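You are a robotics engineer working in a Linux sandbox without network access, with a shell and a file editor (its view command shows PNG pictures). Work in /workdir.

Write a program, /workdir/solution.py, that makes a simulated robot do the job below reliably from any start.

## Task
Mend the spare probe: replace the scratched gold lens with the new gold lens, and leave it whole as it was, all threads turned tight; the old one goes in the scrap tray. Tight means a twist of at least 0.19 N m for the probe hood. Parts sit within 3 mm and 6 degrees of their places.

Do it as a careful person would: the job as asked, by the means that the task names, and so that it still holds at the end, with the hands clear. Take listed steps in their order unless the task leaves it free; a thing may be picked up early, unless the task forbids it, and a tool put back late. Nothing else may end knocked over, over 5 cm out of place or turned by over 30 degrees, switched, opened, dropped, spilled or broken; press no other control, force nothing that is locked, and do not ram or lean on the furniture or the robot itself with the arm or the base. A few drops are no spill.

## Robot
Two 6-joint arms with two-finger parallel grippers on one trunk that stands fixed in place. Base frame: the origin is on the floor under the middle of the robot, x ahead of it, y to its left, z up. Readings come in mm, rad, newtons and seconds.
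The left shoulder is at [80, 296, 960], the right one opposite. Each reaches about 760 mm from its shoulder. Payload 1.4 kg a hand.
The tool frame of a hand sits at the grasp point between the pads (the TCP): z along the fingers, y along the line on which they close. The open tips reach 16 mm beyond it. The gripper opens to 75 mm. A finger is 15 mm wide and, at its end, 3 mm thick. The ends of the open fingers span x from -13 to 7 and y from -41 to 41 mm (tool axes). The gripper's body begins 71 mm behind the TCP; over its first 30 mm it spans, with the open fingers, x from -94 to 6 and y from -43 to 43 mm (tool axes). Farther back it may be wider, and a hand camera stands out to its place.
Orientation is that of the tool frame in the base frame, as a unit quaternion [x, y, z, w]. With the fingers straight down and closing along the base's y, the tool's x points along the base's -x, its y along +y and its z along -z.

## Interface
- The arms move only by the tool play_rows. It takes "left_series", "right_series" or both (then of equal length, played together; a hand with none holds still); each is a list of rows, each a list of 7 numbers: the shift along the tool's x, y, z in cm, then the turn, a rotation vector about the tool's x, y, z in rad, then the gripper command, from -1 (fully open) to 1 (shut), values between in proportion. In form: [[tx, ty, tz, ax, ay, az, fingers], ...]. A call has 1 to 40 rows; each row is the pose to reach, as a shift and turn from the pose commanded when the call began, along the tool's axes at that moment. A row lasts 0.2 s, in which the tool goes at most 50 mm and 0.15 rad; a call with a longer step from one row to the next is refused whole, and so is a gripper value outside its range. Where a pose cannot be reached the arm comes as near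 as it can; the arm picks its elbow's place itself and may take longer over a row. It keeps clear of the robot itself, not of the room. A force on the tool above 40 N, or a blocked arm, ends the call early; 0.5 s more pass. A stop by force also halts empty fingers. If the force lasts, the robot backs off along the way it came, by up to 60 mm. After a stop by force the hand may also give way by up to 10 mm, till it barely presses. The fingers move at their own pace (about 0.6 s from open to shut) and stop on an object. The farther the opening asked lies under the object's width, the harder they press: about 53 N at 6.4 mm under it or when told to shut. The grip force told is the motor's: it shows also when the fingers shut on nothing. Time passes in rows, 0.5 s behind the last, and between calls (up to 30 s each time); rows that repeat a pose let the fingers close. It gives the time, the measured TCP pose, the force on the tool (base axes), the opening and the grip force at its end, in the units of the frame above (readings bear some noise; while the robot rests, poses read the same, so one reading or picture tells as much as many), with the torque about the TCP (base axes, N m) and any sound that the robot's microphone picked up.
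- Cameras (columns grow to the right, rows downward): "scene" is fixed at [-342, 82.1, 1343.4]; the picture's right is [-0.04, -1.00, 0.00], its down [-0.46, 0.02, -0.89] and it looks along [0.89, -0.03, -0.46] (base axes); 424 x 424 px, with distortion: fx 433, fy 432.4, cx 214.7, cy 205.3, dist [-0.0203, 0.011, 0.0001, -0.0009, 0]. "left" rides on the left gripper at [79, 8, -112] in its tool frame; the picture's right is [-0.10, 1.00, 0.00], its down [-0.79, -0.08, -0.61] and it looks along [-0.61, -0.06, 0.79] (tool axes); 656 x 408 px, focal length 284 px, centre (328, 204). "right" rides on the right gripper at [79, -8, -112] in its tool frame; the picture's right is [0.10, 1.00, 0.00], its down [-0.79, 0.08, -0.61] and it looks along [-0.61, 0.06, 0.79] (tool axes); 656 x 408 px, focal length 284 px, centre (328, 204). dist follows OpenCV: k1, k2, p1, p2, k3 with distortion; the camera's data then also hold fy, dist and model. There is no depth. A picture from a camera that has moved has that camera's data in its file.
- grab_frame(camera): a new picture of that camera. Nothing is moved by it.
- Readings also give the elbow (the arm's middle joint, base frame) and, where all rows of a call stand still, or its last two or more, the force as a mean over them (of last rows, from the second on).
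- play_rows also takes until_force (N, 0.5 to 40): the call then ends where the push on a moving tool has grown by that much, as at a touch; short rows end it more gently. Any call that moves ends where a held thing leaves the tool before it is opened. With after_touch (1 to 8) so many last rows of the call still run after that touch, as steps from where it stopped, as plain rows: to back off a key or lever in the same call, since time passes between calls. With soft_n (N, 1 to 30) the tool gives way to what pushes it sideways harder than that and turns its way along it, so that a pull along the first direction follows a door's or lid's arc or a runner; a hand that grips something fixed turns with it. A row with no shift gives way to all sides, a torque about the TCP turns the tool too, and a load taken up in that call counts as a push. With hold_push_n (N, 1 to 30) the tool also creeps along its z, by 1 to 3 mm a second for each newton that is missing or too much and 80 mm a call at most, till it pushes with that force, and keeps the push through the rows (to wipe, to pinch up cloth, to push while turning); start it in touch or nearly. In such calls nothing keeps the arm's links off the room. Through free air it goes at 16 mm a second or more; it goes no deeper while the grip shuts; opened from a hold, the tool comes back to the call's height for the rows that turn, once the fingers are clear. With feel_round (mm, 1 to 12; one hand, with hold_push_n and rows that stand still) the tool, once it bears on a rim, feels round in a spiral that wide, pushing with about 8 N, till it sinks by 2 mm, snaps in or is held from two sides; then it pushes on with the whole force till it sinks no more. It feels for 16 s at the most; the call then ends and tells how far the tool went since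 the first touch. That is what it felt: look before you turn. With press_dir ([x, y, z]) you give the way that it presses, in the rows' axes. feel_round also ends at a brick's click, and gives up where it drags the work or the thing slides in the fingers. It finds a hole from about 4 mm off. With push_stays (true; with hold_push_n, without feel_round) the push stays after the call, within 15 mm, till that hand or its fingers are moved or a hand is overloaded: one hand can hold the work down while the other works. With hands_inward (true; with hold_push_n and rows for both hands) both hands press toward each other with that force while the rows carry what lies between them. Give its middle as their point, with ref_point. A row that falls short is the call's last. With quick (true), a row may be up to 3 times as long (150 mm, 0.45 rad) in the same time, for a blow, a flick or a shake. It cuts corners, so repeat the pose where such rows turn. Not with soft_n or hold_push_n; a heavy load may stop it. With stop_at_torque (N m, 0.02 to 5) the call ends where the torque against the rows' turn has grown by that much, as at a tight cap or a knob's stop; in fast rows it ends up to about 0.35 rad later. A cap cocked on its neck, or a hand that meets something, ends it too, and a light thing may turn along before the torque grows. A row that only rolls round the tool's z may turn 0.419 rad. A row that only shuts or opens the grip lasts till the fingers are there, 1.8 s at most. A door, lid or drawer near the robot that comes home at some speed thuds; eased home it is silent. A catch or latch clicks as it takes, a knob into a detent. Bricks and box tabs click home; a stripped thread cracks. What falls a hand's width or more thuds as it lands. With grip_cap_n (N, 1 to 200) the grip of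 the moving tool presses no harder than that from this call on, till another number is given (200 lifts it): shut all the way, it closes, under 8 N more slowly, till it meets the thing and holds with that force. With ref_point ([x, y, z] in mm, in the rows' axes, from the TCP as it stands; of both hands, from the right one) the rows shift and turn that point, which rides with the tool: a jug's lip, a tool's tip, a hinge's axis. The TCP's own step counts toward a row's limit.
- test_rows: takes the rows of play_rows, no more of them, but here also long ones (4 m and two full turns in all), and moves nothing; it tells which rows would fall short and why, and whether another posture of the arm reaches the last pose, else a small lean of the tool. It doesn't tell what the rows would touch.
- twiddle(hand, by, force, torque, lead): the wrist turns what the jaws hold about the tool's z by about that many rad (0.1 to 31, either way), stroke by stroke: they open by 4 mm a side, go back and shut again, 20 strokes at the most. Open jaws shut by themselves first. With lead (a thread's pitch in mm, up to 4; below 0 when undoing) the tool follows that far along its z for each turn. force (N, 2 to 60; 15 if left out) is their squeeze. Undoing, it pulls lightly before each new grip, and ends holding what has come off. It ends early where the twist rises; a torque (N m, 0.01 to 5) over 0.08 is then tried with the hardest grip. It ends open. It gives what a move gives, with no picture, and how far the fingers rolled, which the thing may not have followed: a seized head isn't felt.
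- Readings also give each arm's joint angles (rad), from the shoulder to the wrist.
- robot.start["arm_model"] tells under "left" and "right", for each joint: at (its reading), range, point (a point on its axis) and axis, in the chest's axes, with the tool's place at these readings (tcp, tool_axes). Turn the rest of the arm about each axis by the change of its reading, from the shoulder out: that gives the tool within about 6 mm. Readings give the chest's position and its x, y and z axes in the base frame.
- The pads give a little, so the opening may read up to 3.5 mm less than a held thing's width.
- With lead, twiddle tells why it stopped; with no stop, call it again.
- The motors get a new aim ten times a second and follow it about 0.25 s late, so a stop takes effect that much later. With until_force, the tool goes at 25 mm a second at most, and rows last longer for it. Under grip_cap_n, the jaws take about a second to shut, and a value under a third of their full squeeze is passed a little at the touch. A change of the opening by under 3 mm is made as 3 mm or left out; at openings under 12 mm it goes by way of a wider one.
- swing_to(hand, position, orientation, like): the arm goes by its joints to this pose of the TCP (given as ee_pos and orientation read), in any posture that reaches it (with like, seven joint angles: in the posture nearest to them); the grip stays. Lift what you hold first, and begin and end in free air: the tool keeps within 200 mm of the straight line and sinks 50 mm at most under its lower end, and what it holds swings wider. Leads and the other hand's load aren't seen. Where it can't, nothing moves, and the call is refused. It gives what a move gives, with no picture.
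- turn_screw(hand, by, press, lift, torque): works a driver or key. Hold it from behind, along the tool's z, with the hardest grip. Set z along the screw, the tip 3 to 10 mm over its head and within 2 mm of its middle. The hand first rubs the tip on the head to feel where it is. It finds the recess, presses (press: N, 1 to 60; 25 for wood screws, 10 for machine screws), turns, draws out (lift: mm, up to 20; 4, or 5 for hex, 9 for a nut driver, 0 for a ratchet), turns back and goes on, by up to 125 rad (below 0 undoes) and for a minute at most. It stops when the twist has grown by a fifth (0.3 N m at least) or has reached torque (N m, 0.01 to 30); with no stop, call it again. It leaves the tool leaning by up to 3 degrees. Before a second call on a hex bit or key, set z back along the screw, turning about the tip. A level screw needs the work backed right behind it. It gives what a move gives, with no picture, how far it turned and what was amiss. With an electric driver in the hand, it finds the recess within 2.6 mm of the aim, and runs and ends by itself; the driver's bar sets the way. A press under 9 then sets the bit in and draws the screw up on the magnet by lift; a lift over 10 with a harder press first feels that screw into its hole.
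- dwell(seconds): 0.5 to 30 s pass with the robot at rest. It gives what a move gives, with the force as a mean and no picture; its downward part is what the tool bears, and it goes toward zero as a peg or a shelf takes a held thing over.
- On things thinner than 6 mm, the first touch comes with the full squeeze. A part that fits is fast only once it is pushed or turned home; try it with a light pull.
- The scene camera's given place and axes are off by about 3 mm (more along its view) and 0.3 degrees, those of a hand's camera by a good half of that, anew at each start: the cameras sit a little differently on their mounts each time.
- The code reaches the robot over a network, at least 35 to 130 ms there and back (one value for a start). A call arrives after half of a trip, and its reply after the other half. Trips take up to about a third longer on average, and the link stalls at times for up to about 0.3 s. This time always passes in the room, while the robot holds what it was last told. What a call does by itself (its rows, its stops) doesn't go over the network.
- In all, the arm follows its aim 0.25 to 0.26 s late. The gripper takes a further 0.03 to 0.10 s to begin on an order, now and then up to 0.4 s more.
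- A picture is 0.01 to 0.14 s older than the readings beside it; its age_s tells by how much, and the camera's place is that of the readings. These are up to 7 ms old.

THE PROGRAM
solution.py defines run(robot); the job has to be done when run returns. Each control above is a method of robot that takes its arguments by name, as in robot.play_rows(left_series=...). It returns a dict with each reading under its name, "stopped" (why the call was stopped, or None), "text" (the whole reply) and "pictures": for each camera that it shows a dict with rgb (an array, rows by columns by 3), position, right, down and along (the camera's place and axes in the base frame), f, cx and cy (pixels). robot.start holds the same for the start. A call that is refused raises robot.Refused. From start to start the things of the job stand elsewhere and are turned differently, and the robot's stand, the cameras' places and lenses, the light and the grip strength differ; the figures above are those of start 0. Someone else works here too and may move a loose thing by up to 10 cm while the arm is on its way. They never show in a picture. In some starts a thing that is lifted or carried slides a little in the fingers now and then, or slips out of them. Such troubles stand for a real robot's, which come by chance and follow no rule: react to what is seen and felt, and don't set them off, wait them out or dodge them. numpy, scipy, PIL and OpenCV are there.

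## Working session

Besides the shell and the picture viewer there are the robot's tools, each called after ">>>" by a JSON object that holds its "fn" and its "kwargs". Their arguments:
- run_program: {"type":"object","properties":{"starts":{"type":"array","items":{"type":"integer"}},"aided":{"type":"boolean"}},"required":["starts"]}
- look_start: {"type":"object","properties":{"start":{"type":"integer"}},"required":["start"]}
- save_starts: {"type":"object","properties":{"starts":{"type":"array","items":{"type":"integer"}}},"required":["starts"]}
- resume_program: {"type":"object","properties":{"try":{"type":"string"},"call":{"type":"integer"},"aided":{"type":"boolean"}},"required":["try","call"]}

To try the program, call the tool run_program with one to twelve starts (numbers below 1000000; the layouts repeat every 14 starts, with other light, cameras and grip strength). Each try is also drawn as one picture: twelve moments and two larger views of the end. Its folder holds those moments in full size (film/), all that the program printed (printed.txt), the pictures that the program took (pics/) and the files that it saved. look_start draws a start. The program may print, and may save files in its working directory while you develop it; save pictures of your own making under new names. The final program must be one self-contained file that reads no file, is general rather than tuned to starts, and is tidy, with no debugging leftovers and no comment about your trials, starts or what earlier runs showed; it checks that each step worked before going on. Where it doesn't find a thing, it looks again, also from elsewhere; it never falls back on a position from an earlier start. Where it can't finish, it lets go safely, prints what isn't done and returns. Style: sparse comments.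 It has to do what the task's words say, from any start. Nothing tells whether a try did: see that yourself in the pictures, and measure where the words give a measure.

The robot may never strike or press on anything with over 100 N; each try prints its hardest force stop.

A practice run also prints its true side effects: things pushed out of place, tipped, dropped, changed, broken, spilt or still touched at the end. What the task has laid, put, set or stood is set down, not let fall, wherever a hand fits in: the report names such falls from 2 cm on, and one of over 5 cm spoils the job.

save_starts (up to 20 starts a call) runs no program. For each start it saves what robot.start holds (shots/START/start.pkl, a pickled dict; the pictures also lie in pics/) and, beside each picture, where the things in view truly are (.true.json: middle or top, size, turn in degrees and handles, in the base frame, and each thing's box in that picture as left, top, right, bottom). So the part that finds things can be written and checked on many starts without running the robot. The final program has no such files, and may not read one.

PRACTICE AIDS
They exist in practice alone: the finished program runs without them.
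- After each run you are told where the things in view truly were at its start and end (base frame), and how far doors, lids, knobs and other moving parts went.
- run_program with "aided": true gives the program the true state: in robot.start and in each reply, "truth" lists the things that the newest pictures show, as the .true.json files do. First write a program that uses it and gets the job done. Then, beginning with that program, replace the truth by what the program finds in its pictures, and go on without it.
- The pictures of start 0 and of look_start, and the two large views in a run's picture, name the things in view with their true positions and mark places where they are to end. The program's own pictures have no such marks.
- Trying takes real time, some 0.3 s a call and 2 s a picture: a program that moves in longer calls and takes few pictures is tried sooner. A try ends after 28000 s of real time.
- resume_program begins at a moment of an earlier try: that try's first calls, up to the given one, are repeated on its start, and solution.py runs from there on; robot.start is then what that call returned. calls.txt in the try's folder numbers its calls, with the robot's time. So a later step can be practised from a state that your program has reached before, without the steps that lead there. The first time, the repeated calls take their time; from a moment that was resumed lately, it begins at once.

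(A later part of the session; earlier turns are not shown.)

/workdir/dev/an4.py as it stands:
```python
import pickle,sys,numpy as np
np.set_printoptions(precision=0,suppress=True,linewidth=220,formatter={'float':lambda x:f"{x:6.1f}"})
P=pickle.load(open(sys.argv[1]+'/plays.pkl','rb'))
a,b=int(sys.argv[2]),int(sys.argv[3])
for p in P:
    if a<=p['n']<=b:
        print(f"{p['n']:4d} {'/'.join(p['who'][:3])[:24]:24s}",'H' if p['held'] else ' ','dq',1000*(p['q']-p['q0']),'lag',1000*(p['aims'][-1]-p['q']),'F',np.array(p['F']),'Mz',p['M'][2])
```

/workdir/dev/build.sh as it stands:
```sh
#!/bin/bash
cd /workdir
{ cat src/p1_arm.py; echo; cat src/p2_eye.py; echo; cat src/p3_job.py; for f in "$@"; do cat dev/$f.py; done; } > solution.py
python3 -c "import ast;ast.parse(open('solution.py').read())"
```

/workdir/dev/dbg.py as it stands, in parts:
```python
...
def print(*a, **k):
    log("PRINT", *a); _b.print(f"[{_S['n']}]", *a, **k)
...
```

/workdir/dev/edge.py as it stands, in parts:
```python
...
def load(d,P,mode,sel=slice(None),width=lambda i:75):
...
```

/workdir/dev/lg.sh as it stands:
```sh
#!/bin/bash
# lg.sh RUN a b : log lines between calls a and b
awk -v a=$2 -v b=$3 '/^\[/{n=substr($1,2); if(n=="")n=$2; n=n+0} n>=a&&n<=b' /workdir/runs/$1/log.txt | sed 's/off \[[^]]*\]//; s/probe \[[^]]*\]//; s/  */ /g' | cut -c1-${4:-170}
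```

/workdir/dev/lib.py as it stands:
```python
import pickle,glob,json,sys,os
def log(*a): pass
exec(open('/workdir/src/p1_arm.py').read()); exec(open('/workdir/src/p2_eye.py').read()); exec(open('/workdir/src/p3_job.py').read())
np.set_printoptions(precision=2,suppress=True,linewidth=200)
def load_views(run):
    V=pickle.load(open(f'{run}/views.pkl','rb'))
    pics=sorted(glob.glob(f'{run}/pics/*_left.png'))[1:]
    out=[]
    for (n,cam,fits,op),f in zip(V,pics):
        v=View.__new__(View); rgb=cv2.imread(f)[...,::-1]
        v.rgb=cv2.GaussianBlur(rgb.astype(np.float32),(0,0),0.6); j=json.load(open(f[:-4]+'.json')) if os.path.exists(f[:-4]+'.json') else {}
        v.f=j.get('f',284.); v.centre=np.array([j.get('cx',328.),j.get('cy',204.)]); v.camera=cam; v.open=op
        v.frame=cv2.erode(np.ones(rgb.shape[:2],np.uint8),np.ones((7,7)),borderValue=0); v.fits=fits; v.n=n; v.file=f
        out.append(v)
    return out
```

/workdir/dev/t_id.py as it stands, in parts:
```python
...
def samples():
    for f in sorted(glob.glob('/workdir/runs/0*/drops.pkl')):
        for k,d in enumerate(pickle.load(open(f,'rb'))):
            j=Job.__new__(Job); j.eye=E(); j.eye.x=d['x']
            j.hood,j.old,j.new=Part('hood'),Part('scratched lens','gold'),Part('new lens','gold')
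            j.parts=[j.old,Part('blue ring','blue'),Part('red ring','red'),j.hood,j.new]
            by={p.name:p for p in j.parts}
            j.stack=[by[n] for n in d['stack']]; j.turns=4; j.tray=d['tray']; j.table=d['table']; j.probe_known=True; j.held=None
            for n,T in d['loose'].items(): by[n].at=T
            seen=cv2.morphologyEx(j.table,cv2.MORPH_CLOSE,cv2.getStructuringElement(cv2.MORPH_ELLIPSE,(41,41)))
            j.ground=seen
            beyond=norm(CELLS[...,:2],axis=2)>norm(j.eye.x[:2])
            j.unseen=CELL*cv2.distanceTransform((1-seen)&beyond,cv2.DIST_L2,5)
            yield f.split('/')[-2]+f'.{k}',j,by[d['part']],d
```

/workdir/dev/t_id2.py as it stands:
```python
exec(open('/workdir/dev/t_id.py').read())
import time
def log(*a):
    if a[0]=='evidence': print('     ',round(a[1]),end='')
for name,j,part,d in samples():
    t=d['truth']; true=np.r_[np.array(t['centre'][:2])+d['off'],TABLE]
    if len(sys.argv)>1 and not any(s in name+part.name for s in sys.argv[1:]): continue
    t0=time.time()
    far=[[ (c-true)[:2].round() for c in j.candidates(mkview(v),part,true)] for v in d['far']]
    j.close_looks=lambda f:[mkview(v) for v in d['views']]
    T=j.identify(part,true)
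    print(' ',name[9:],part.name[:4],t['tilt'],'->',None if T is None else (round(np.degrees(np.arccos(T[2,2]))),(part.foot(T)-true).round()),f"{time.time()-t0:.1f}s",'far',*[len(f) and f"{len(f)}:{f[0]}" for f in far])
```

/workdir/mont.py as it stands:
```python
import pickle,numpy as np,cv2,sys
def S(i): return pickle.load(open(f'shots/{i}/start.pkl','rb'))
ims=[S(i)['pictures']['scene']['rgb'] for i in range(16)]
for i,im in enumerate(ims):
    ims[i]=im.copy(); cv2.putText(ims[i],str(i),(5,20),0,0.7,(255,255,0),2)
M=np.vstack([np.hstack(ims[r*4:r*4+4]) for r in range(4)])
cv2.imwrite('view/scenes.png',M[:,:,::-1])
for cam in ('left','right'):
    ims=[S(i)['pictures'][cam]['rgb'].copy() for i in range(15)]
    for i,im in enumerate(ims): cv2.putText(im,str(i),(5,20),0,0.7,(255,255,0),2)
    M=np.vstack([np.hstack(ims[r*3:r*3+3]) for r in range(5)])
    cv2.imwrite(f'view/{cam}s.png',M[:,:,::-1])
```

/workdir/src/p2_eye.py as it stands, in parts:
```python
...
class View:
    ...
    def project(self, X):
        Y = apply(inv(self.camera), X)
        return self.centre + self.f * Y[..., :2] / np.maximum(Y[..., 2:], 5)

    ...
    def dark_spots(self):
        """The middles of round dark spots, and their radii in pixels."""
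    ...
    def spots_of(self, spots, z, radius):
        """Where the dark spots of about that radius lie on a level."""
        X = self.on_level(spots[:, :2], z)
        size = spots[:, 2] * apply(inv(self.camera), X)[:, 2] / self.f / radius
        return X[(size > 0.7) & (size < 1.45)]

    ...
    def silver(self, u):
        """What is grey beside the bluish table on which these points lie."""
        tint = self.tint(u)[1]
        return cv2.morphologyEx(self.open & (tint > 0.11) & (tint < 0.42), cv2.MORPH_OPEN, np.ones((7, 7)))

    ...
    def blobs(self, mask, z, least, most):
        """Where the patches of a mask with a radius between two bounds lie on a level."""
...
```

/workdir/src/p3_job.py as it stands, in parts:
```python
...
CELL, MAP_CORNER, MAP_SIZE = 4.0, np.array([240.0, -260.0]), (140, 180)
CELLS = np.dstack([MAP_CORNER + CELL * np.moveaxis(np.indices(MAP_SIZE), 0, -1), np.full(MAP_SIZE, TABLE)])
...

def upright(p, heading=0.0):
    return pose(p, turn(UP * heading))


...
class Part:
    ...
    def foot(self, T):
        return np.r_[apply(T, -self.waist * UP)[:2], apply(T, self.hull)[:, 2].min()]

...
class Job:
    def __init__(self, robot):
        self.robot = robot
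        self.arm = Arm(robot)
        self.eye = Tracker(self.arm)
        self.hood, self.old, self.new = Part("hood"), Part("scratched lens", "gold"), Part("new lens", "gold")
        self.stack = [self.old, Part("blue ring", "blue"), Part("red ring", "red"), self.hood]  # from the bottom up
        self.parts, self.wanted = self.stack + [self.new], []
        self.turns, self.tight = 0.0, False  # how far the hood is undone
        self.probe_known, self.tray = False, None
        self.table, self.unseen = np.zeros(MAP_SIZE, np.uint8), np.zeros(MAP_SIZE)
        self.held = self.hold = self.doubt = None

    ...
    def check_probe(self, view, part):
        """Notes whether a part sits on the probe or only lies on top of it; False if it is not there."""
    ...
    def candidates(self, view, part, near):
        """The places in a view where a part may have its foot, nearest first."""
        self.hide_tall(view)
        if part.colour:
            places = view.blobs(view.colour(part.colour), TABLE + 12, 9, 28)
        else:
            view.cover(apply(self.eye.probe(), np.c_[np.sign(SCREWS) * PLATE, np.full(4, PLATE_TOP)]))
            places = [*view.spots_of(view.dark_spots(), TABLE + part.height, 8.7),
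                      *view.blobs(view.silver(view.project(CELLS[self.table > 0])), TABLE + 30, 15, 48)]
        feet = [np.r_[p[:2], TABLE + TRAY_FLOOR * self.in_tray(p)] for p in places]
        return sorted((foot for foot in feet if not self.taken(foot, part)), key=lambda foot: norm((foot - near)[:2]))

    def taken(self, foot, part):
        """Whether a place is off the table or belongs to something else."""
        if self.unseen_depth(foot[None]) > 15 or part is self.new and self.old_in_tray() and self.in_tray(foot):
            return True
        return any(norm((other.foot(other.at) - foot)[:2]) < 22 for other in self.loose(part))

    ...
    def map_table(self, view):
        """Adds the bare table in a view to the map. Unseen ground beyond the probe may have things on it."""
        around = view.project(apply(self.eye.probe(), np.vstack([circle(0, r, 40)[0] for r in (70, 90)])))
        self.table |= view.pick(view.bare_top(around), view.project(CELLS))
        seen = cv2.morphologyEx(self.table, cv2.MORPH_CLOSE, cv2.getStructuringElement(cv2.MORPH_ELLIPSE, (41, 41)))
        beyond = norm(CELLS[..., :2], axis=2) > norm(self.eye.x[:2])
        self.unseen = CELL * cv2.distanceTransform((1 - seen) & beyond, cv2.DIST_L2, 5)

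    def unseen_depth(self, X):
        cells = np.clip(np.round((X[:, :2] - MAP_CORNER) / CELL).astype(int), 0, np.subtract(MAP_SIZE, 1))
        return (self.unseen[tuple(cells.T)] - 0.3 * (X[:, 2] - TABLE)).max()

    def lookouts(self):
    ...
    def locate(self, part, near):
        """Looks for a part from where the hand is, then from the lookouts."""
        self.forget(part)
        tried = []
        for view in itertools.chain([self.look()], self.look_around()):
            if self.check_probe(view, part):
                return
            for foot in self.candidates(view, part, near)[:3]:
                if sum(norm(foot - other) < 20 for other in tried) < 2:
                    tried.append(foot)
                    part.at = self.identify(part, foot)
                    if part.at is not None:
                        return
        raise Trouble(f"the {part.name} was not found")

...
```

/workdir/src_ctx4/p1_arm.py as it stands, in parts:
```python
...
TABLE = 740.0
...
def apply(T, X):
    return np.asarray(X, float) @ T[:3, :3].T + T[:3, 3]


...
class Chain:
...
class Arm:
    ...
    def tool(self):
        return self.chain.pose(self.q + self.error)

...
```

View /workdir/view/m.png

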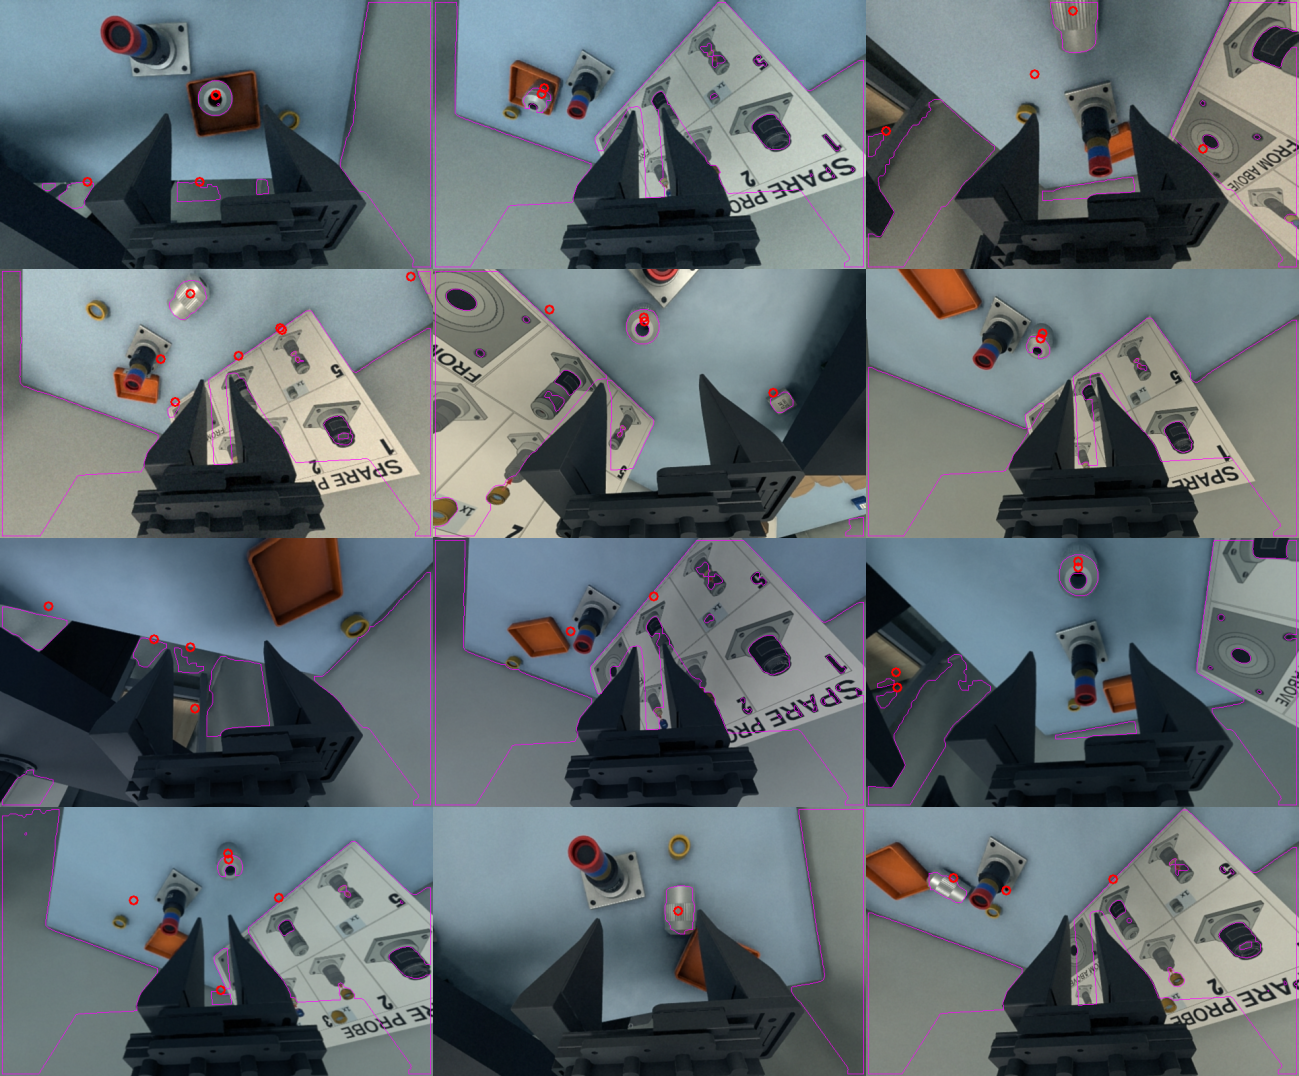

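```bash
cd /workdir; cat > dev/sub.py <<'E'
def sub(f,a,b):
    s=open(f).read(); assert s.count(a)==1,(f,a,s.count(a)); open(f,'w').write(s.replace(a,b))
J='/workdir/src/p3_job.py'; Y='/workdir/src/p2_eye.py'; A='/workdir/src/p1_arm.py'
E
python3 - <<'E'
exec(open('dev/sub.py').read())
sub(J,'''            places = [*view.spots_of(view.dark_spots(), TABLE + part.height, 8.7),
                      *view.blobs(view.silver(view.project(CELLS[self.table > 0])), TABLE + 30, 15, 48)]
''','''            places = view.blobs(view.silver(view.project(CELLS[self.table > 0])), TABLE + 40, 15, 48)
''')
sub(J,"if self.unseen_depth(foot[None]) > 15 or part is","if self.off_table[cell_of(foot)] > 12 or part is")
sub(J,'''        self.unseen = CELL * cv2.distanceTransform((1 - seen) & beyond, cv2.DIST_L2, 5)
''','''        self.off_table, self.unseen = (CELL * cv2.distanceTransform((1 - seen) & where, cv2.DIST_L2, 5) for where in (1, beyond))
''')
sub(J,'''        cells = np.clip(np.round((X[:, :2] - MAP_CORNER) / CELL).astype(int), 0, np.subtract(MAP_SIZE, 1))
        return (self.unseen[tuple(cells.T)] - 0.3 * (X[:, 2] - TABLE)).max()
''','''        return (self.unseen[cell_of(X)] - 0.3 * (X[:, 2] - TABLE)).max()
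''')
sub(J,'''def upright(p, heading=0.0):''','''def cell_of(X):
    return tuple(np.clip(np.round((X[..., :2] - MAP_CORNER) / CELL).astype(int), 0, np.subtract(MAP_SIZE, 1)).T)


def upright(p, heading=0.0):''')
sub(J,"self.table, self.unseen = np.zeros(MAP_SIZE, np.uint8), np.zeros(MAP_SIZE)","self.table, self.off_table, self.unseen = np.zeros((3, *MAP_SIZE), np.uint8)")
sub(J,'''            if self.check_probe(view, part):
                return
            for foot''','''            if self.check_probe(view, part):
                return
            self.map_table(view)
            for foot''')
sub('dev/t_id.py',"j.ground=seen","j.off_table=CELL*cv2.distanceTransform(1-seen,cv2.DIST_L2,5)")
E
python3 dev/t_id2.py hood 10.2 12.3
```

```text
      67  0.0 hood 0 -> (0, array([-0., -2.,  3.])) 3.5s far 2:[-2. -2.] 1:[ 10. -11.]
      64  10.0 hood 90 -> (90, array([ 1.,  0., -0.])) 3.8s far 1:[ 2. -3.] 3:[-1.  3.]
      67  10.2 blue 180 -> (180, array([-4., -0.,  2.])) 3.3s far 0 1:[-5.  6.]
      75  12.0 hood 0 -> (0, array([ 2.,  0., -1.])) 2.6s far 1:[1. 3.] 1:[ 7. -3.]
      77  12.3 scra 180 -> (180, array([-1., -6.,  3.])) 3.3s far 0 1:[-3.  2.]
  3.0 hood 88 -> None 0.1s far 2:[ 249. -243.] 0
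      64  4.0 hood 0 -> (0, array([ 2., -1., -1.])) 3.8s far 1:[ 3. -3.] 2:[7. 0.]
      52  8.0 hood 90 -> (90, array([ 1.,  0., -1.])) 4.0s far 1:[2. 1.] 1:[-8. 11.]
```

```bash
cd /workdir; dev/build.sh dbg drop
```

```text
(no output)
```

>>> {"fn": "run_program", "kwargs": {"starts": [0,4,8,10,12], "aided": true}}

```text
start 0: the program ran to its end; ended at 1010 s after 520 calls; force stops 0; side effects: none; picture: runs/021_start0/film.png
truly, at the start (base frame, mm): gold lens middle [500.0, -53.0, 750.0], turned 78.0 degrees; red stop ring middle [442.0, 159.0, 849.0], turned -45.0 degrees; probe hood middle [442.0, 159.0, 837.0], turned -45.0 degrees; scrap tray top [450.0, 34.0, 743.0], turned -38.0 degrees; leaflet middle [553.0, 325.0, 873.0], turned -47.0 degrees; scrap tray middle [450.0, 34.0, 752.0], turned -38.0 degrees
truly, at the end (base frame, mm): gold lens middle [500.0, -53.0, 750.0], turned 78.0 degrees; blue lens middle [441.0, 159.0, 834.0], turned -45.0 degrees; red stop ring middle [321.0, 155.0, 755.0], turned 152.0 degrees; probe hood middle [337.0, 195.0, 772.0], turned -100.0 degrees; scratched gold lens middle [442.0, 159.0, 819.0], turned -45.0 degrees; scrap tray top [450.0, 34.0, 743.0], turned -38.0 degrees; leaflet middle [553.0, 325.0, 873.0], turned -47.0 degrees; scrap tray middle [450.0, 34.0, 752.0], turned -38.0 degrees
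[136] Mishap: DEV drop.
[213] Mishap: DEV drop.
[252] Mishap: the fingers missed the red ring.
[293] Mishap: the fingers missed the red ring.
[334] Mishap: the fingers missed the red ring.
[372] Mishap: the fingers missed the red ring.
[407] Mishap: the fingers missed the red ring.
[445] Mishap: the fingers missed the red ring.
[481] Mishap: the fingers missed the red ring.
[515] Mishap: the fingers missed the red ring.
[515] Stopped: the same step keeps failing. Not done: the scratched lens is not in the tray; the red ring is not on the probe; the hood is not on the probe; the new lens is not on the probe; the hood is not checked as tight.

start 4: the program ran to its end; ended at 690 s after 352 calls; force stops 0; side effects: none; picture: runs/021_start4/film.png
truly, at the start (base frame, mm): gold lens middle [531.0, 37.0, 750.0], turned 145.0 degrees; red stop ring middle [477.0, 194.0, 849.0], turned -45.0 degrees; probe hood middle [477.0, 194.0, 837.0], turned -45.0 degrees; scrap tray top [619.0, 124.0, 743.0], turned -45.0 degrees; optical flat case middle [237.0, 421.0, 749.0], turned -47.0 degrees; leaflet middle [631.0, 454.0, 873.0], turned -45.0 degrees
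truly, at the end (base frame, mm): gold lens middle [531.0, 37.0, 750.0], turned 145.0 degrees; blue lens middle [417.0, 98.0, 750.0], turned 38.0 degrees; red stop ring middle [337.0, 157.0, 750.0], turned -142.0 degrees; probe hood middle [515.0, 297.0, 772.0], turned 132.0 degrees; scratched gold lens middle [617.0, 125.0, 754.0], turned -94.0 degrees; scrap tray top [619.0, 124.0, 743.0], turned -45.0 degrees; leaflet middle [631.0, 454.0, 873.0], turned -45.0 degrees; scrap tray middle [619.0, 124.0, 752.0], turned -45.0 degrees
[129] Mishap: DEV drop.
[198] Mishap: DEV drop.
[237] Mishap: DEV drop.
[339] Mishap: a place is out of the arm's reach.

start 8: the program ran to its end; ended at 582 s after 302 calls; force stops 1, the hardest at 40 N; side effects: none; picture: runs/021_start8/film.png
truly, at the start (base frame, mm): gold lens middle [498.0, 64.0, 750.0], turned -98.0 degrees; red stop ring middle [407.0, 124.0, 849.0], turned -45.0 degrees; probe hood middle [407.0, 124.0, 837.0], turned -45.0 degrees; scrap tray top [384.0, -74.0, 743.0], turned -79.0 degrees; scrap tray middle [384.0, -74.0, 752.0], turned -79.0 degrees; optical flat case middle [166.0, 350.0, 749.0], turned -47.0 degrees; leaflet middle [571.0, 369.0, 873.0], turned -47.0 degrees
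truly, at the end (base frame, mm): gold lens middle [498.0, 64.0, 750.0], turned -98.0 degrees; blue lens middle [462.0, 279.0, 750.0], turned 68.0 degrees; red stop ring middle [472.0, 162.0, 750.0], turned -124.0 degrees; probe hood middle [339.0, 37.0, 772.0], turned -140.0 degrees; scratched gold lens middle [407.0, 124.0, 819.0], turned -55.0 degrees; scrap tray top [384.0, -74.0, 743.0], turned -79.0 degrees; scrap tray middle [384.0, -74.0, 752.0], turned -79.0 degrees; leaflet middle [571.0, 369.0, 873.0], turned -47.0 degrees; optical flat case middle [166.0, 350.0, 749.0], turned -47.0 degrees; brown mailer right back ear middle [64.0, 490.0, 741.0], turned to 0.0 degrees (shut 90.0, open 0.0); brown mailer right lid wing middle [115.0, 556.0, 741.0], turned to 0.0 degrees (shut 90.0, open 0.0)
truly, parts that move: brown mailer right back ear turns from 90 (shut) to 0 (open) degrees: 0 at the start, 0 to 0 on the way, 0 at the end; brown mailer right lid wing turns from 90 (shut) to 0 (open) degrees: 0 at the start, 0 to 0 on the way, 0 at the end
[126] Mishap: DEV drop.
[162] Mishap: stopped in row 5 (left hand): the force on the tool passed its limit at 40 N (the readings are from after the stop); the commanded pose is now the measured one.
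[280] Mishap: the rings on the probe cannot be told apart.
[286] Mishap: the rings on the probe cannot be told apart.
[292] Mishap: the rings on the probe cannot be told apart.
[298] Mishap: the rings on the probe cannot be told apart.
[298] Stopped: the same step keeps failing. Not done: the scratched lens is not in the tray; the hood is not on the probe; the new lens is not on the probe; the hood is not checked as tight.

start 10: the program ran to its end; ended at 633 s after 331 calls; force stops 0; side effects: none; picture: runs/021_start10/film.png
truly, at the start (base frame, mm): gold lens middle [383.0, 70.0, 750.0], turned -92.0 degrees; probe hood middle [477.0, 124.0, 837.0], turned -45.0 degrees; scrap tray top [569.0, 61.0, 743.0], turned -113.0 degrees; optical flat case middle [237.0, 350.0, 749.0], turned -47.0 degrees; scrap tray middle [569.0, 61.0, 752.0], turned -113.0 degrees; leaflet middle [632.0, 331.0, 873.0], turned -56.0 degrees
truly, at the end (base frame, mm): gold lens middle [383.0, 70.0, 750.0], turned -92.0 degrees; blue lens middle [312.0, 96.0, 750.0], turned -100.0 degrees; red stop ring middle [436.0, -36.0, 750.0], turned 37.0 degrees; probe hood middle [395.0, 218.0, 772.0], turned 36.0 degrees; scratched gold lens middle [570.0, 58.0, 754.0], turned -51.0 degrees; scrap tray top [569.0, 61.0, 743.0], turned -113.0 degrees; leaflet middle [632.0, 331.0, 873.0], turned -56.0 degrees; scrap tray middle [569.0, 61.0, 752.0], turned -113.0 degrees
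truly, parts that move: brown mailer right inner wall turns from 90 (shut) to 0 (open) degrees: 0 at the start, 0 to 0 on the way, 0 at the end; brown mailer right wall top turns from 90 (shut) to 0 (open) degrees: 0 at the start, 0 to 0 on the way, 0 at the end; brown mailer right back ear turns from 90 (shut) to 0 (open) degrees: 0 at the start, 0 to 0 on the way, 0 at the end; brown mailer right outer wall turns from 90 (shut) to 0 (open) degrees: -0 at the start, -0 to -0 on the way, -0 at the end
[135] Mishap: DEV drop.
[214] Mishap: DEV drop.
[251] Mishap: it slipped out of the fingers.
[288] Mishap: it slipped out of the fingers.

start 12: the program ran to its end; ended at 931 s after 441 calls; force stops 0; side effects: none; picture: runs/021_start12/film.png
truly, at the start (base frame, mm): gold lens middle [471.0, 49.0, 750.0], turned -157.0 degrees; red stop ring middle [407.0, 124.0, 849.0], turned -45.0 degrees; probe hood middle [407.0, 124.0, 837.0], turned -45.0 degrees; scrap tray top [316.0, 54.0, 743.0], turned 8.0 degrees; optical flat case middle [166.0, 350.0, 749.0], turned -47.0 degrees; scrap tray middle [316.0, 54.0, 752.0], turned 8.0 degrees; leaflet middle [620.0, 294.0, 873.0], turned -52.0 degrees; brown mailer right lid wing middle [115.0, 556.0, 741.0], turned to 0.0 degrees (shut 90.0, open 0.0)
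truly, at the end (base frame, mm): gold lens middle [471.0, 49.0, 750.0], turned -157.0 degrees; blue lens middle [406.0, 124.0, 834.0], turned -45.0 degrees; red stop ring middle [406.0, 124.0, 849.0], turned -44.0 degrees; probe hood middle [426.0, 254.0, 762.0], turned 160.0 degrees; scratched gold lens middle [407.0, 124.0, 819.0], turned -45.0 degrees; scrap tray top [316.0, 54.0, 743.0], turned 8.0 degrees; optical flat case middle [166.0, 350.0, 749.0], turned -47.0 degrees; scrap tray middle [316.0, 54.0, 752.0], turned 8.0 degrees; leaflet middle [677.0, 318.0, 873.0], turned -45.0 degrees; brown mailer right lid wing middle [115.0, 556.0, 741.0], turned to 0.0 degrees (shut 90.0, open 0.0)
truly, parts that move: brown mailer right lid wing turns from 90 (shut) to 0 (open) degrees: 0 at the start, 0 to 0 on the way, 0 at the end; brown mailer tuck flap turns from 90 (shut) to 0 (open) degrees: -0 at the start, -0 to -0 on the way, -0 at the end
[137] Mishap: DEV drop.
[145] Mishap: the hood is not where it was.
[172] Mishap: stopped in row 11 (left hand): the arm was blocked (forearm on something outside); the commanded pose is now the measured one.
[208] Mishap: the fingers missed the hood.
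[259] Mishap: the fingers missed the hood.
[299] Mishap: the fingers missed the hood.
[327] Mishap: the fingers missed the hood.
[380] Mishap: the hood was not found.
[437] Mishap: the hood was not found.
[437] Stopped: the same step keeps failing. Not done: the scratched lens is not in the tray; the hood is not on the probe; the new lens is not on the probe; the hood is not checked as tight.
```

```bash
cd /workdir; dev/lg.sh 021_start0 213 295 200 | grep -v "way.*False" | head -70; python3 dev/an4.py runs/021_start0 246 252; python3 - <<'E'
import pickle
P=pickle.load(open('/workdir/runs/021_start0/plays.pkl','rb'))
print([(p['n'],round(p['width'],1)) for p in P if 'clamp' in p['who'] and 'jaws' in p['who'] and p['n']>200])
P=pickle.load(open('/workdir/runs/021_start12/plays.pkl','rb'))
print([(p['n'],round(p['width'],1)) for p in P if 'clamp' in p['who'] and 'jaws' in p['who'] and p['n']>130])
E
```

```text
[ 213 450.2] PRINT Mishap: DEV drop.
[ 213 450.2] >> let_go
[ 216 454.7] >> locate red ring [307.8 117.5 810.6]
[ 217 454.7] look 29 ['0.89'] 
 T red stop ring: [321.0, 155.0, 755.0] z[735.0, 775.0] tilt 90 yaw 152.0
[ 217 454.7] check_probe red ring 0 0.0 [0. 0. 0.] [0. 0.] 0.0
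[ 217 454.7] check_probe red ring 6.0 0.0 [0. 0. 0.] [0. 0.] 0.0
[ 217 454.7] cands red ring [329.9 158.1 740. ]
[ 220 461.6] look 30 ['0.77'] 
[ 220 461.6] cands red ring [331.7 157. 740. ]
[ 222 465.5] look 31 ['0.75'] 
[ 222 465.5] cands red ring [331.9 158.7 740. ]
[ 224 471.6] look 32 ['0.75'] 
[ 224 471.6] cands red ring [329.4 155.8 740. ]
[ 224 471.6] evidence 42.33 [335.2 165.6 752.1] [0.5 0.9 0. ]
[ 224 471.6] identified red ring [329.9 158.1 740. ] (array([335.2, 165.6, 752.1]), array([0.5, 0.9, 0. ]))
[ 224 471.6] >> stand_up red ring
[ 224 471.6] way 269 -90.0 42.0 True -6.58
[ 224 471.6] way 89 90.0 -38.0 True 2.58
[ 224 471.6] spot red ring [348. 100. 740.]
[ 229 487.2] look 33 [] 
[ 229 487.2] refit red ring 0.88 col 0.85 [335.2 165.6 752.1] (array([330.5, 163.9, 752.6]), array([0.5, 0.9, 0. ]))
[ 239 502.5] look 34 [] 
[ 239 502.5] refit red ring 0.82 col 0.85 [330.5 163.9 752.6] (array([331.8, 163.3, 750.7]), array([0.5, 0.9, 0. ]))
[ 242 506.0] look 35 [] 
[ 242 506.0] refit red ring 0.85 col 0.86 [331.8 163.3 750.7] (array([331.4, 163.9, 751.2]), array([0.5, 0.9, 0. ]))
[ 252 522.3] PRINT Mishap: the fingers missed the red ring.
[ 252 522.3] >> let_go
[ 255 526.8] >> locate red ring [335.2 165.6 752.1]
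[ 256 526.8] look 36 ['0.83'] 
 T probe hood: [363.0, 233.0, 772.0] z[740.0, 805.0] tilt 0 yaw -103.0
[ 256 526.8] check_probe red ring 0 0.39 [-2.1 0.8 -6.6] [-0.9 0.4] 0.0
[ 256 526.8] check_probe red ring 6.0 0.34 [-0.8 1.3 0.2] [-0.1 0.2] 0.0
[ 256 526.8] cands red ring [330.4 157.4 740. ]
[ 260 535.4] look 37 ['0.87'] 
[ 260 535.4] cands red ring [331.8 155.9 740. ]
[ 262 539.4] look 38 ['0.84'] 
[ 262 539.4] cands red ring [332.1 158.3 740. ]
[ 264 545.5] look 39 ['0.75'] 
[ 264 545.5] cands red ring [328.8 155.8 740. ]
[ 264 545.5] evidence 42.02 [332.7 162.3 750.2] [0.5 0.9 0. ]
[ 264 545.5] identified red ring [330.4 157.4 740. ] (array([332.7, 162.3, 750.2]), array([0.5, 0.9, 0. ]))
[ 264 545.5] >> stand_up red ring
[ 264 545.5] way 270 -90.0 42.0 True -10.14
[ 264 545.5] way 90 90.0 -38.0 True 0.83
[ 264 545.5] spot red ring [348. 100. 740.]
[ 269 559.9] look 40 [] 
 T probe hood: [362.0, 233.0, 772.0] z[740.0, 805.0] tilt 0 yaw -103.0
[ 269 559.9] refit red ring 0.92 col 0.87 [332.7 162.3 750.2] (array([331.8, 163.5, 751.4]), array([0.5, 0.9, 0. ]))
[ 279 575.0] look 41 [] 
[ 279 575.0] refit red ring 0.86 col 0.85 [331.8 163.5 751.4] (array([331.7, 163.5, 750.6]), array([0.5, 0.9, 0. ]))
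[ 283 580.0] look 42 [] 
 T probe hood: [362.0, 232.0, 772.0] z[740.0, 805.0] tilt 0 yaw -103.0
[ 283 580.0] refit red ring 0.87 col 0.87 [331.7 163.5 750.6] (array([331.8, 163.4, 751.1]), array([0.5, 0.9, 0. ]))
[ 293 596.5] PRINT Mishap: the fingers missed the red ring.
[ 293 596.5] >> let_go
 246 creep/settle/pick          dq [   0.5   -2.2    2.4   -2.5    1.7    1.9] lag [  28.5  119.6   64.7 -171.3   56.8  -14.6] F [   4.5    6.8   33.6] Mz 0.15
 247 creep/settle/pick          dq [  -2.1    0.9    1.3   -4.3  -12.0   12.1] lag [  11.3  116.9   71.7 -176.1   31.5    1.1] F [   2.7    5.0   34.4] Mz 0.01
 248 creep/settle/pick          dq [   5.9   11.6  -25.8   26.4   17.3  -16.1] lag [  32.0  117.5   39.4 -175.5   53.4  -45.5] F [  -1.7    6.8   31.9] Mz 0.42
 249 creep/settle/pick          dq [  -1.9   -4.7   12.7   -6.7    0.2    3.9] lag [  12.4  112.9   73.6 -183.1   50.4   -1.0] F [   3.1    3.9   33.3] Mz 0.03
 250 creep/settle/pick          dq [  -5.0   -5.4   10.9  -16.3  -22.4    5.3] lag [  15.5  116.9   68.4 -172.2   11.9   -3.7] F [   2.5    6.8   31.0] Mz 0.09
 251 relax/clamp/pick           dq [  -1.1  -10.8   -9.6   10.9   -0.2   -0.2] lag [  11.6   25.5   23.1  -27.7   23.6  -20.8] F [   0.3    3.0    8.8] Mz 0.07
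 252 jaws/clamp/pick            dq [   6.2    2.3    1.7    1.7    5.4   -5.0] lag [   5.4   23.2   21.4  -29.4   18.1  -15.8] F [  -0.9    2.1    6.2] Mz 0.13
[(202, 29.1), (252, 35.5), (293, 35.8), (334, 36.5), (372, 37.8), (407, 38.4), (445, 38.7), (481, 39.0), (515, 39.7)]
[(208, 0.0), (259, 0.0), (299, 0.0), (327, 0.0)]
```

```bash
cd /workdir; dev/lg.sh 021_start12 137 260 200 | grep -v "check_probe" | head -70; python3 dev/mont.py runs/021_start0/v02{29,42}.jpg runs/021_start12/v01{39,44,45}.jpg runs/021_start12/v020[0-7].jpg -c 3 -s 0.33 -g 1 2>&1 | tail -1; ls runs/021_start12/v0[12]*.jpg | tr '\n' ' ' | sed 's/runs.021_start12.//g'
```

```text
[ 137 314.4] PRINT Mishap: DEV drop.
[ 137 314.4] >> let_go
[ 140 319.1] >> locate hood [421.2 227.6 821.1]
[ 141 319.1] look 14 ['0.80'] 
 T probe hood: [426.0, 254.0, 762.0] z[735.0, 789.0] tilt 90 yaw 160.0
[ 141 319.1] spot hood [480. 208. 740.]
[ 141 319.1] >> take hood [480. 208. 740.]
[ 141 319.1] pitch hood 12.0 16.0
[ 145 328.4] look 15 ['0.87'] 
[ 145 328.4] refit hood 0.32 col [406.3 118. 878.1] None
[ 145 328.4] PRINT Mishap: the hood is not where it was.
[ 145 328.4] >> let_go
[ 148 333.1] >> locate hood [406.3 118. 878.1]
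[ 149 333.1] look 16 ['0.86'] 
[ 149 333.1] cands hood
[ 152 338.4] look 17 ['0.96'] 
[ 152 338.4] cands hood [424.6 252.8 740. ]
[ 155 343.2] look 18 ['0.82'] 
[ 155 343.2] cands hood [425.4 251.1 740. ] [558.7 226.1 740. ]
[ 157 347.1] look 19 ['0.00'] 
[ 157 347.1] cands hood [426.9 245.8 740. ]
[ 159 353.2] look 20 ['0.97'] 
[ 159 353.2] cands hood [433. 255.1 740. ] [276.8 13.3 740. ] [173.1 55.1 740. ] [202.4 -7.8 740. ]
[ 159 353.2] evidence 47.4 [445.1 280.9 762.4] [0.4 0.9 0. ]
[ 159 353.2] identified hood [424.6 252.8 740. ] (array([445.1, 280.9, 762.4]), array([0.4, 0.9, 0. ]))
[ 159 353.2] >> stand_up hood
[ 159 353.2] way 257 -90.0 14.0 False 5.72
[ 159 353.2] way 257 -90.0 28.0 False -4.94
[ 159 353.2] way 257 -90.0 42.0 True -34.81
[ 159 353.2] way 257 -90.0 -12.0 False -5.62
[ 159 353.2] way 257 -90.0 -38.0 False -22.41
[ 159 353.2] way 77 90.0 14.0 False -17.81
[ 159 353.2] way 77 90.0 28.0 False -20.26
[ 159 353.2] way 77 90.0 42.0 False -19.93
[ 159 353.2] way 77 90.0 -12.0 False 6.0
[ 159 353.2] way 77 90.0 -38.0 True 5.98
[ 159 353.2] spot hood [492. 196. 740.]
[ 162 364.6] look 21 [] 
[ 162 364.6] refit hood 0.84 col [445.1 280.9 762.4] (array([441.4, 282.9, 762.3]), array([0.4, 0.9, 0. ]))
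[ 171 380.7] STOP play_rows stopped in row 11 (left hand): the arm was blocked (forearm on something outside); the commanded pose is now the measured one | t: 380.7 left_ee_pos: [455.9, 251.8, 818.6] 
[ 172 382.9] PRINT Mishap: stopped in row 11 (left hand): the arm was blocked (forearm on something outside); the commanded pose is now the measured one.
[ 172 382.9] >> let_go
[ 175 387.4] >> locate hood [445.1 280.9 762.4]
[ 176 387.4] look 22 ['0.90'] 
[ 176 387.4] cands hood [429.5 250.5 740. ] [541.4 310. 740. ]
[ 179 393.7] look 23 ['0.83'] 
[ 179 393.7] cands hood [424.4 251.4 740. ]
[ 181 397.6] look 24 ['0.00'] 
[ 181 397.6] cands hood [427.8 244.7 740. ] [482. 378.4 740. ]
[ 183 403.9] look 25 ['0.94'] 
[ 183 403.9] cands hood [432.8 255.2 740. ] [278.6 6. 740. ] [171.7 53. 740. ] [202.1 -9.8 740. ]
[ 183 403.9] evidence 42.62 [445.2 280.6 762.1] [0.4 0.9 0. ]
[ 183 403.9] identified hood [429.5 250.5 740. ] (array([445.2, 280.6, 762.1]), array([0.4, 0.9, 0. ]))
[ 183 403.9] >> stand_up hood
[ 183 403.9] way 257 -90.0 14.0 False 10.84
[ 183 403.9] way 257 -90.0 28.0 False -1.64
[ 183 403.9] way 257 -90.0 42.0 True -34.92
[ 183 403.9] way 257 -90.0 -12.0 False -5.69
[ 183 403.9] way 257 -90.0 -38.0 False -22.26
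[ 183 403.9] way 77 90.0 14.0 False -18.07
[ 183 403.9] way 77 90.0 28.0 False -20.04
[ 183 403.9] way 77 90.0 42.0 False -19.69
[ 183 403.9] way 77 90.0 -12.0 False 12.0
[ 183 403.9] way 77 90.0 -38.0 True 10.05
[ 183 403.9] spot hood [492. 196. 740.]
[ 188 417.9] look 26 [] 
[ 188 417.9] refit hood 0.9 col [445.2 280.6 762.1] (array([441.6, 282.9, 761.6]), array([0.4, 0.9, 0. ]))
[ 196 430.3] look 27 [] 
[ 196 430.3] refit hood 0.89 col [441.6 282.9 761.6] (array([441.1, 280.9, 754.5]), array([0.4, 0.9, 0. ]))
[ 198 432.1] look 28 [] 

v0102.jpg v0132.jpg v0141.jpg v0145.jpg v0149.jpg v0152.jpg v0155.jpg v0157.jpg v0159.jpg v0162.jpg v0176.jpg v0179.jpg v0181.jpg v0183.jpg v0188.jpg v0196.jpg v0198.jpg v0211.jpg v0214.jpg v0216.jpg v0218.jpg v0221.jpg v0223.jpg v0225.jpg v0229.jpg v0232.jpg v0234.jpg v0236.jpg v0243.jpg v0247.jpg v0249.jpg v0262.jpg v0265.jpg v0267.jpg v0269.jpg v0272.jpg v0275.jpg v0277.jpg v0279.jpg v0282.jpg v0287.jpg v0289.jpg 
```

View /workdir/runs/021_start12/film.png

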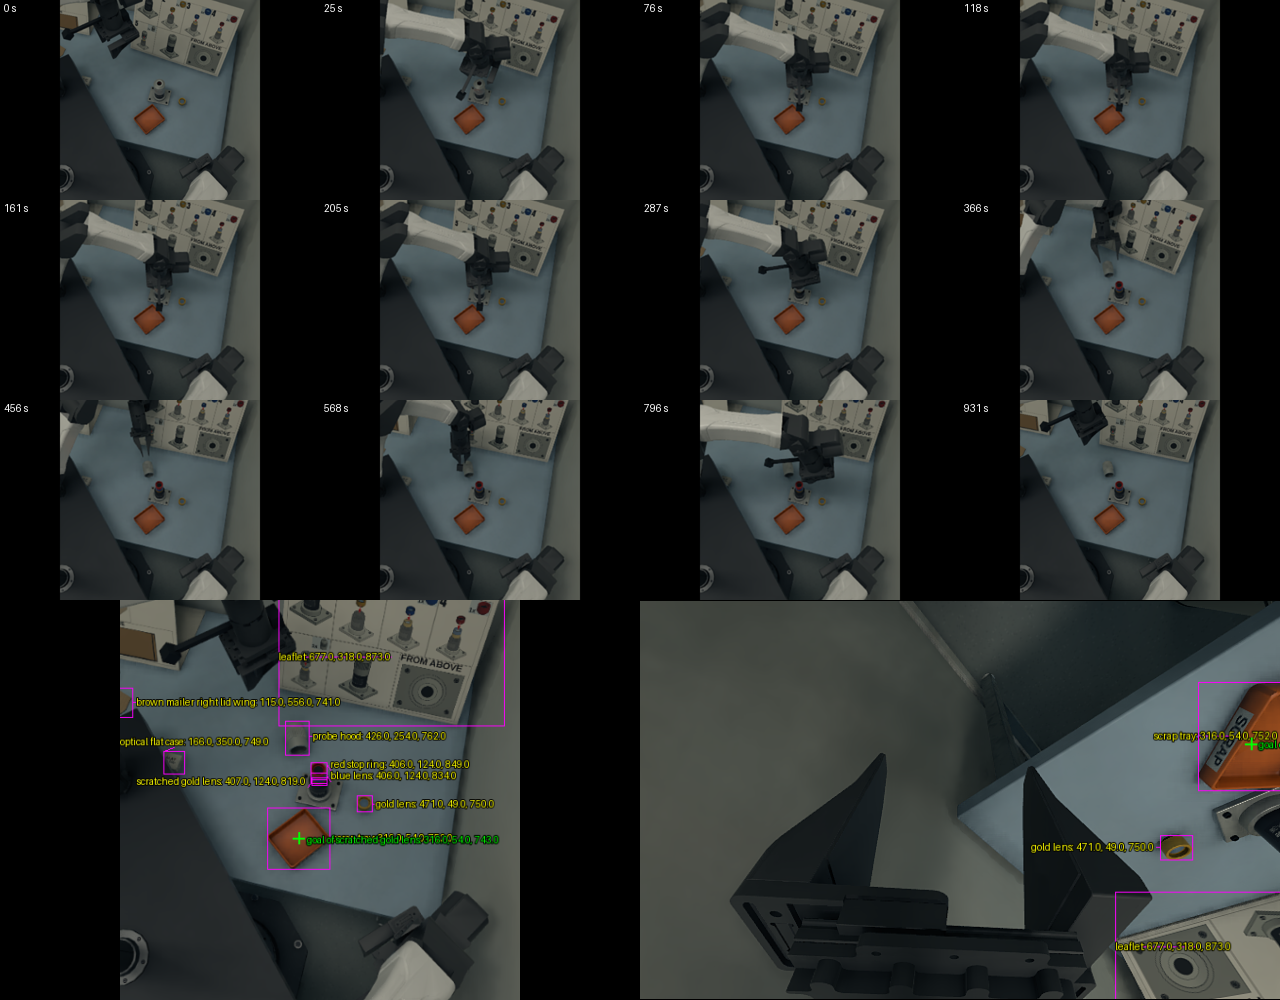

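```bash
cd /workdir; dev/lg.sh 021_start12 141 141 200 | grep check_probe; for r in 4 8 10; do echo == $r; dev/lg.sh 021_start$r 120 400 130 | grep "PRINT\|>> [slt][taeo][akc]\|identified\|True\|DROP\|lowered" | grep -v "pitch"| cut -c1-110 ; done; python3 - <<'E'
exec(open('/workdir/dev/lib.py').read())
s=pickle.load(open(sorted(glob.glob('shots/*/start.pkl'))[0],'rb'))
c=Chain(s); print(c.low,c.high); print(apply(inv(c.tool),c.point)); print(c.axis@c.tool[:3,:3])
E
```

```text
[ 141 319.1] check_probe hood 0 0.42 [ 0. 1. -3.2] [-1.7 0.6] None
[ 141 319.1] check_probe hood 6.0 0.62 [-3.8 -0.8 -0.1] [-2.6 2.3] None
== 4
[ 127 299.8] DROP hood [419.4 132.1 740. ]
[ 129 303.0] PRINT Mishap: DEV drop.
[ 132 307.7] >> locate hood [415.3 128.2 843.4]
[ 140 323.4] identified hood [410.3 113.8 740. ] (array([395.7, 80.6, 762.4]), array([-0.4, -0.9, 0. ]))
[ 140 323.4] >> stand_up hood
[ 140 323.4] way 96 -90.0 42.0 True 1.74
[ 140 323.4] way -84 90.0 -38.0 True 12.0
[ 165 373.0] lowered [-7.1 -0.4 4.5]
[ 172 383.5] >> take red ring [396. 112. 740.]
[ 196 420.0] DROP red ring [342.5 137.3 740. ]
[ 198 423.2] PRINT Mishap: DEV drop.
[ 201 427.7] >> locate red ring [340.3 133.6 801.4]
[ 209 442.7] identified red ring [341. 152.7 740. ] (array([341.9, 151.9, 759.8]), array([0., 0., 1.]))
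[ 209 442.7] >> take blue ring [420. 88. 740.]
[ 235 491.6] DROP blue ring [408.5 123.7 740. ]
[ 237 494.8] PRINT Mishap: DEV drop.
[ 240 499.3] >> locate blue ring [403.9 121.2 831.8]
[ 248 515.0] identified blue ring [410. 130.3 740. ] (array([406.4, 122.4, 752.3]), array([-0.5, -0.9, 0. ]))
[ 248 515.0] >> stand_up blue ring
[ 248 515.0] way 86 -90.0 42.0 True 12.0
[ 248 515.0] way -94 90.0 -38.0 True 12.0
[ 286 585.5] lowered [0.4 1.7 0.1]
[ 290 589.6] >> take scratched lens [605.9 115.3 743. ]
[ 337 666.1] lowered [ 3.3 -0.9 1.3]
[ 339 668.2] PRINT Mishap: a place is out of the arm's reach.
[ 341 670.3] >> locate scratched lens [625.6 117.1 767.4]
[ 345 674.6] identified scratched lens [629.1 101.3 743. ] (array([624.2, 116.6, 764.2]), array([0., 0., 1.]))
== 8
[ 124 285.7] DROP hood [278.1 23.2 740. ]
[ 126 288.8] PRINT Mishap: DEV drop.
[ 129 293.2] >> locate hood [284.4 26.2 854.8]
[ 137 308.2] identified hood [288.7 29.8 740. ] (array([317.9, 50.8, 760.4]), array([0.8, 0.6, 0. ]))
[ 137 308.2] >> stand_up hood
[ 137 308.2] way 267 -90.0 42.0 True -18.09
[ 137 308.2] way 87 90.0 -38.0 True 0.74
[ 162 355.5] PRINT Mishap: stopped in row 5 (left hand): the force on the tool passed its limit at 40 N (the r
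[ 165 360.5] >> locate hood [317.9 50.8 760.4]
[ 176 383.6] identified hood [288.1 36.7 740. ] (array([318.4, 51.6, 760.7]), array([0.8, 0.5, 0. ]))
[ 176 383.6] >> stand_up hood
[ 176 383.6] way 262 -90.0 42.0 True -22.78
[ 176 383.6] way 82 90.0 -38.0 True -0.63
[ 229 468.0] lowered [ 0.1 1.3 -2.2]
[ 233 473.2] >> stand_up hood
[ 233 473.2] way 375 -90.0 42.0 True 12.0
[ 233 473.2] way 195 90.0 -38.0 True -55.72
[ 268 528.9] lowered [2.7 1. 1.9]
[ 280 548.8] PRINT Mishap: the rings on the probe cannot be told apart.
[ 286 557.2] PRINT Mishap: the rings on the probe cannot be told apart.
[ 292 565.7] PRINT Mishap: the rings on the probe cannot be told apart.
[ 298 574.2] PRINT Mishap: the rings on the probe cannot be told apart.
[ 298 574.2] PRINT Stopped: the same step keeps failing. Not done: the scratched lens is not in the tray; the 
== 10
[ 133 301.3] DROP hood [406.5 210.4 740. ]
[ 135 304.4] PRINT Mishap: DEV drop.
[ 138 308.8] >> locate hood [400.6 213. 854. ]
[ 146 324.7] identified hood [401.5 228.2 740. ] (array([402.5, 263.7, 760.7]), array([-0., 1., 0.]))
[ 146 324.7] >> stand_up hood
[ 146 324.7] way 282 -90.0 42.0 True 12.0
[ 146 324.7] way 102 90.0 -38.0 True 12.0
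[ 173 372.4] lowered [-0.1 0.1 -0.2]
[ 180 383.8] >> take red ring [432. -20. 740.]
[ 212 433.0] DROP red ring [436.1 -9.3 740. ]
[ 214 436.1] PRINT Mishap: DEV drop.
[ 217 440.5] >> locate red ring [439.5 -5.3 844. ]
[ 225 456.2] identified red ring [419. -40.6 740. ] (array([418.1, -39.7, 761.3]), array([0., 0., 1.]))
[ 225 456.2] >> take blue ring [300. 136. 740.]
[ 251 502.0] PRINT Mishap: it slipped out of the fingers.
[ 253 505.4] >> locate blue ring [283.1 93. 798.7]
[ 261 521.0] identified blue ring [299.4 95.6 740. ] (array([295.4, 94.3, 759.4]), array([0., 0., 1.]))
[ 261 521.0] >> take scratched lens [542.3 65.2 743. ]
[ 288 565.5] PRINT Mishap: it slipped out of the fingers.
[ 290 568.9] >> locate scratched lens [458.4 123. 861.8]
[ 294 574.3] >> take scratched lens [549. 61.4 743. ]
[ 323 618.2] lowered [ 0.5 -1.6 -0.3]
[-2.58 -1.54  0.03 -1.54  0.03 -2.06] [3.02 2.06 3.05 1.54 3.11 2.06]
[[ 253.75   62.82  100.39]
 [ 233.89   58.08   59.71]
 [ 201.06   45.45 -201.95]
 [ -43.74   -1.72 -240.27]
 [ -82.83   -7.31 -166.27]
 [ -44.08    0.08 -130.98]]
[[ 0.01  0.03  1.  ]
 [-0.19  0.98 -0.02]
 [-0.19  0.98 -0.02]
 [-0.19  0.98 -0.02]
 [-0.98 -0.19  0.  ]
 [-0.   -0.   -1.  ]]
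```

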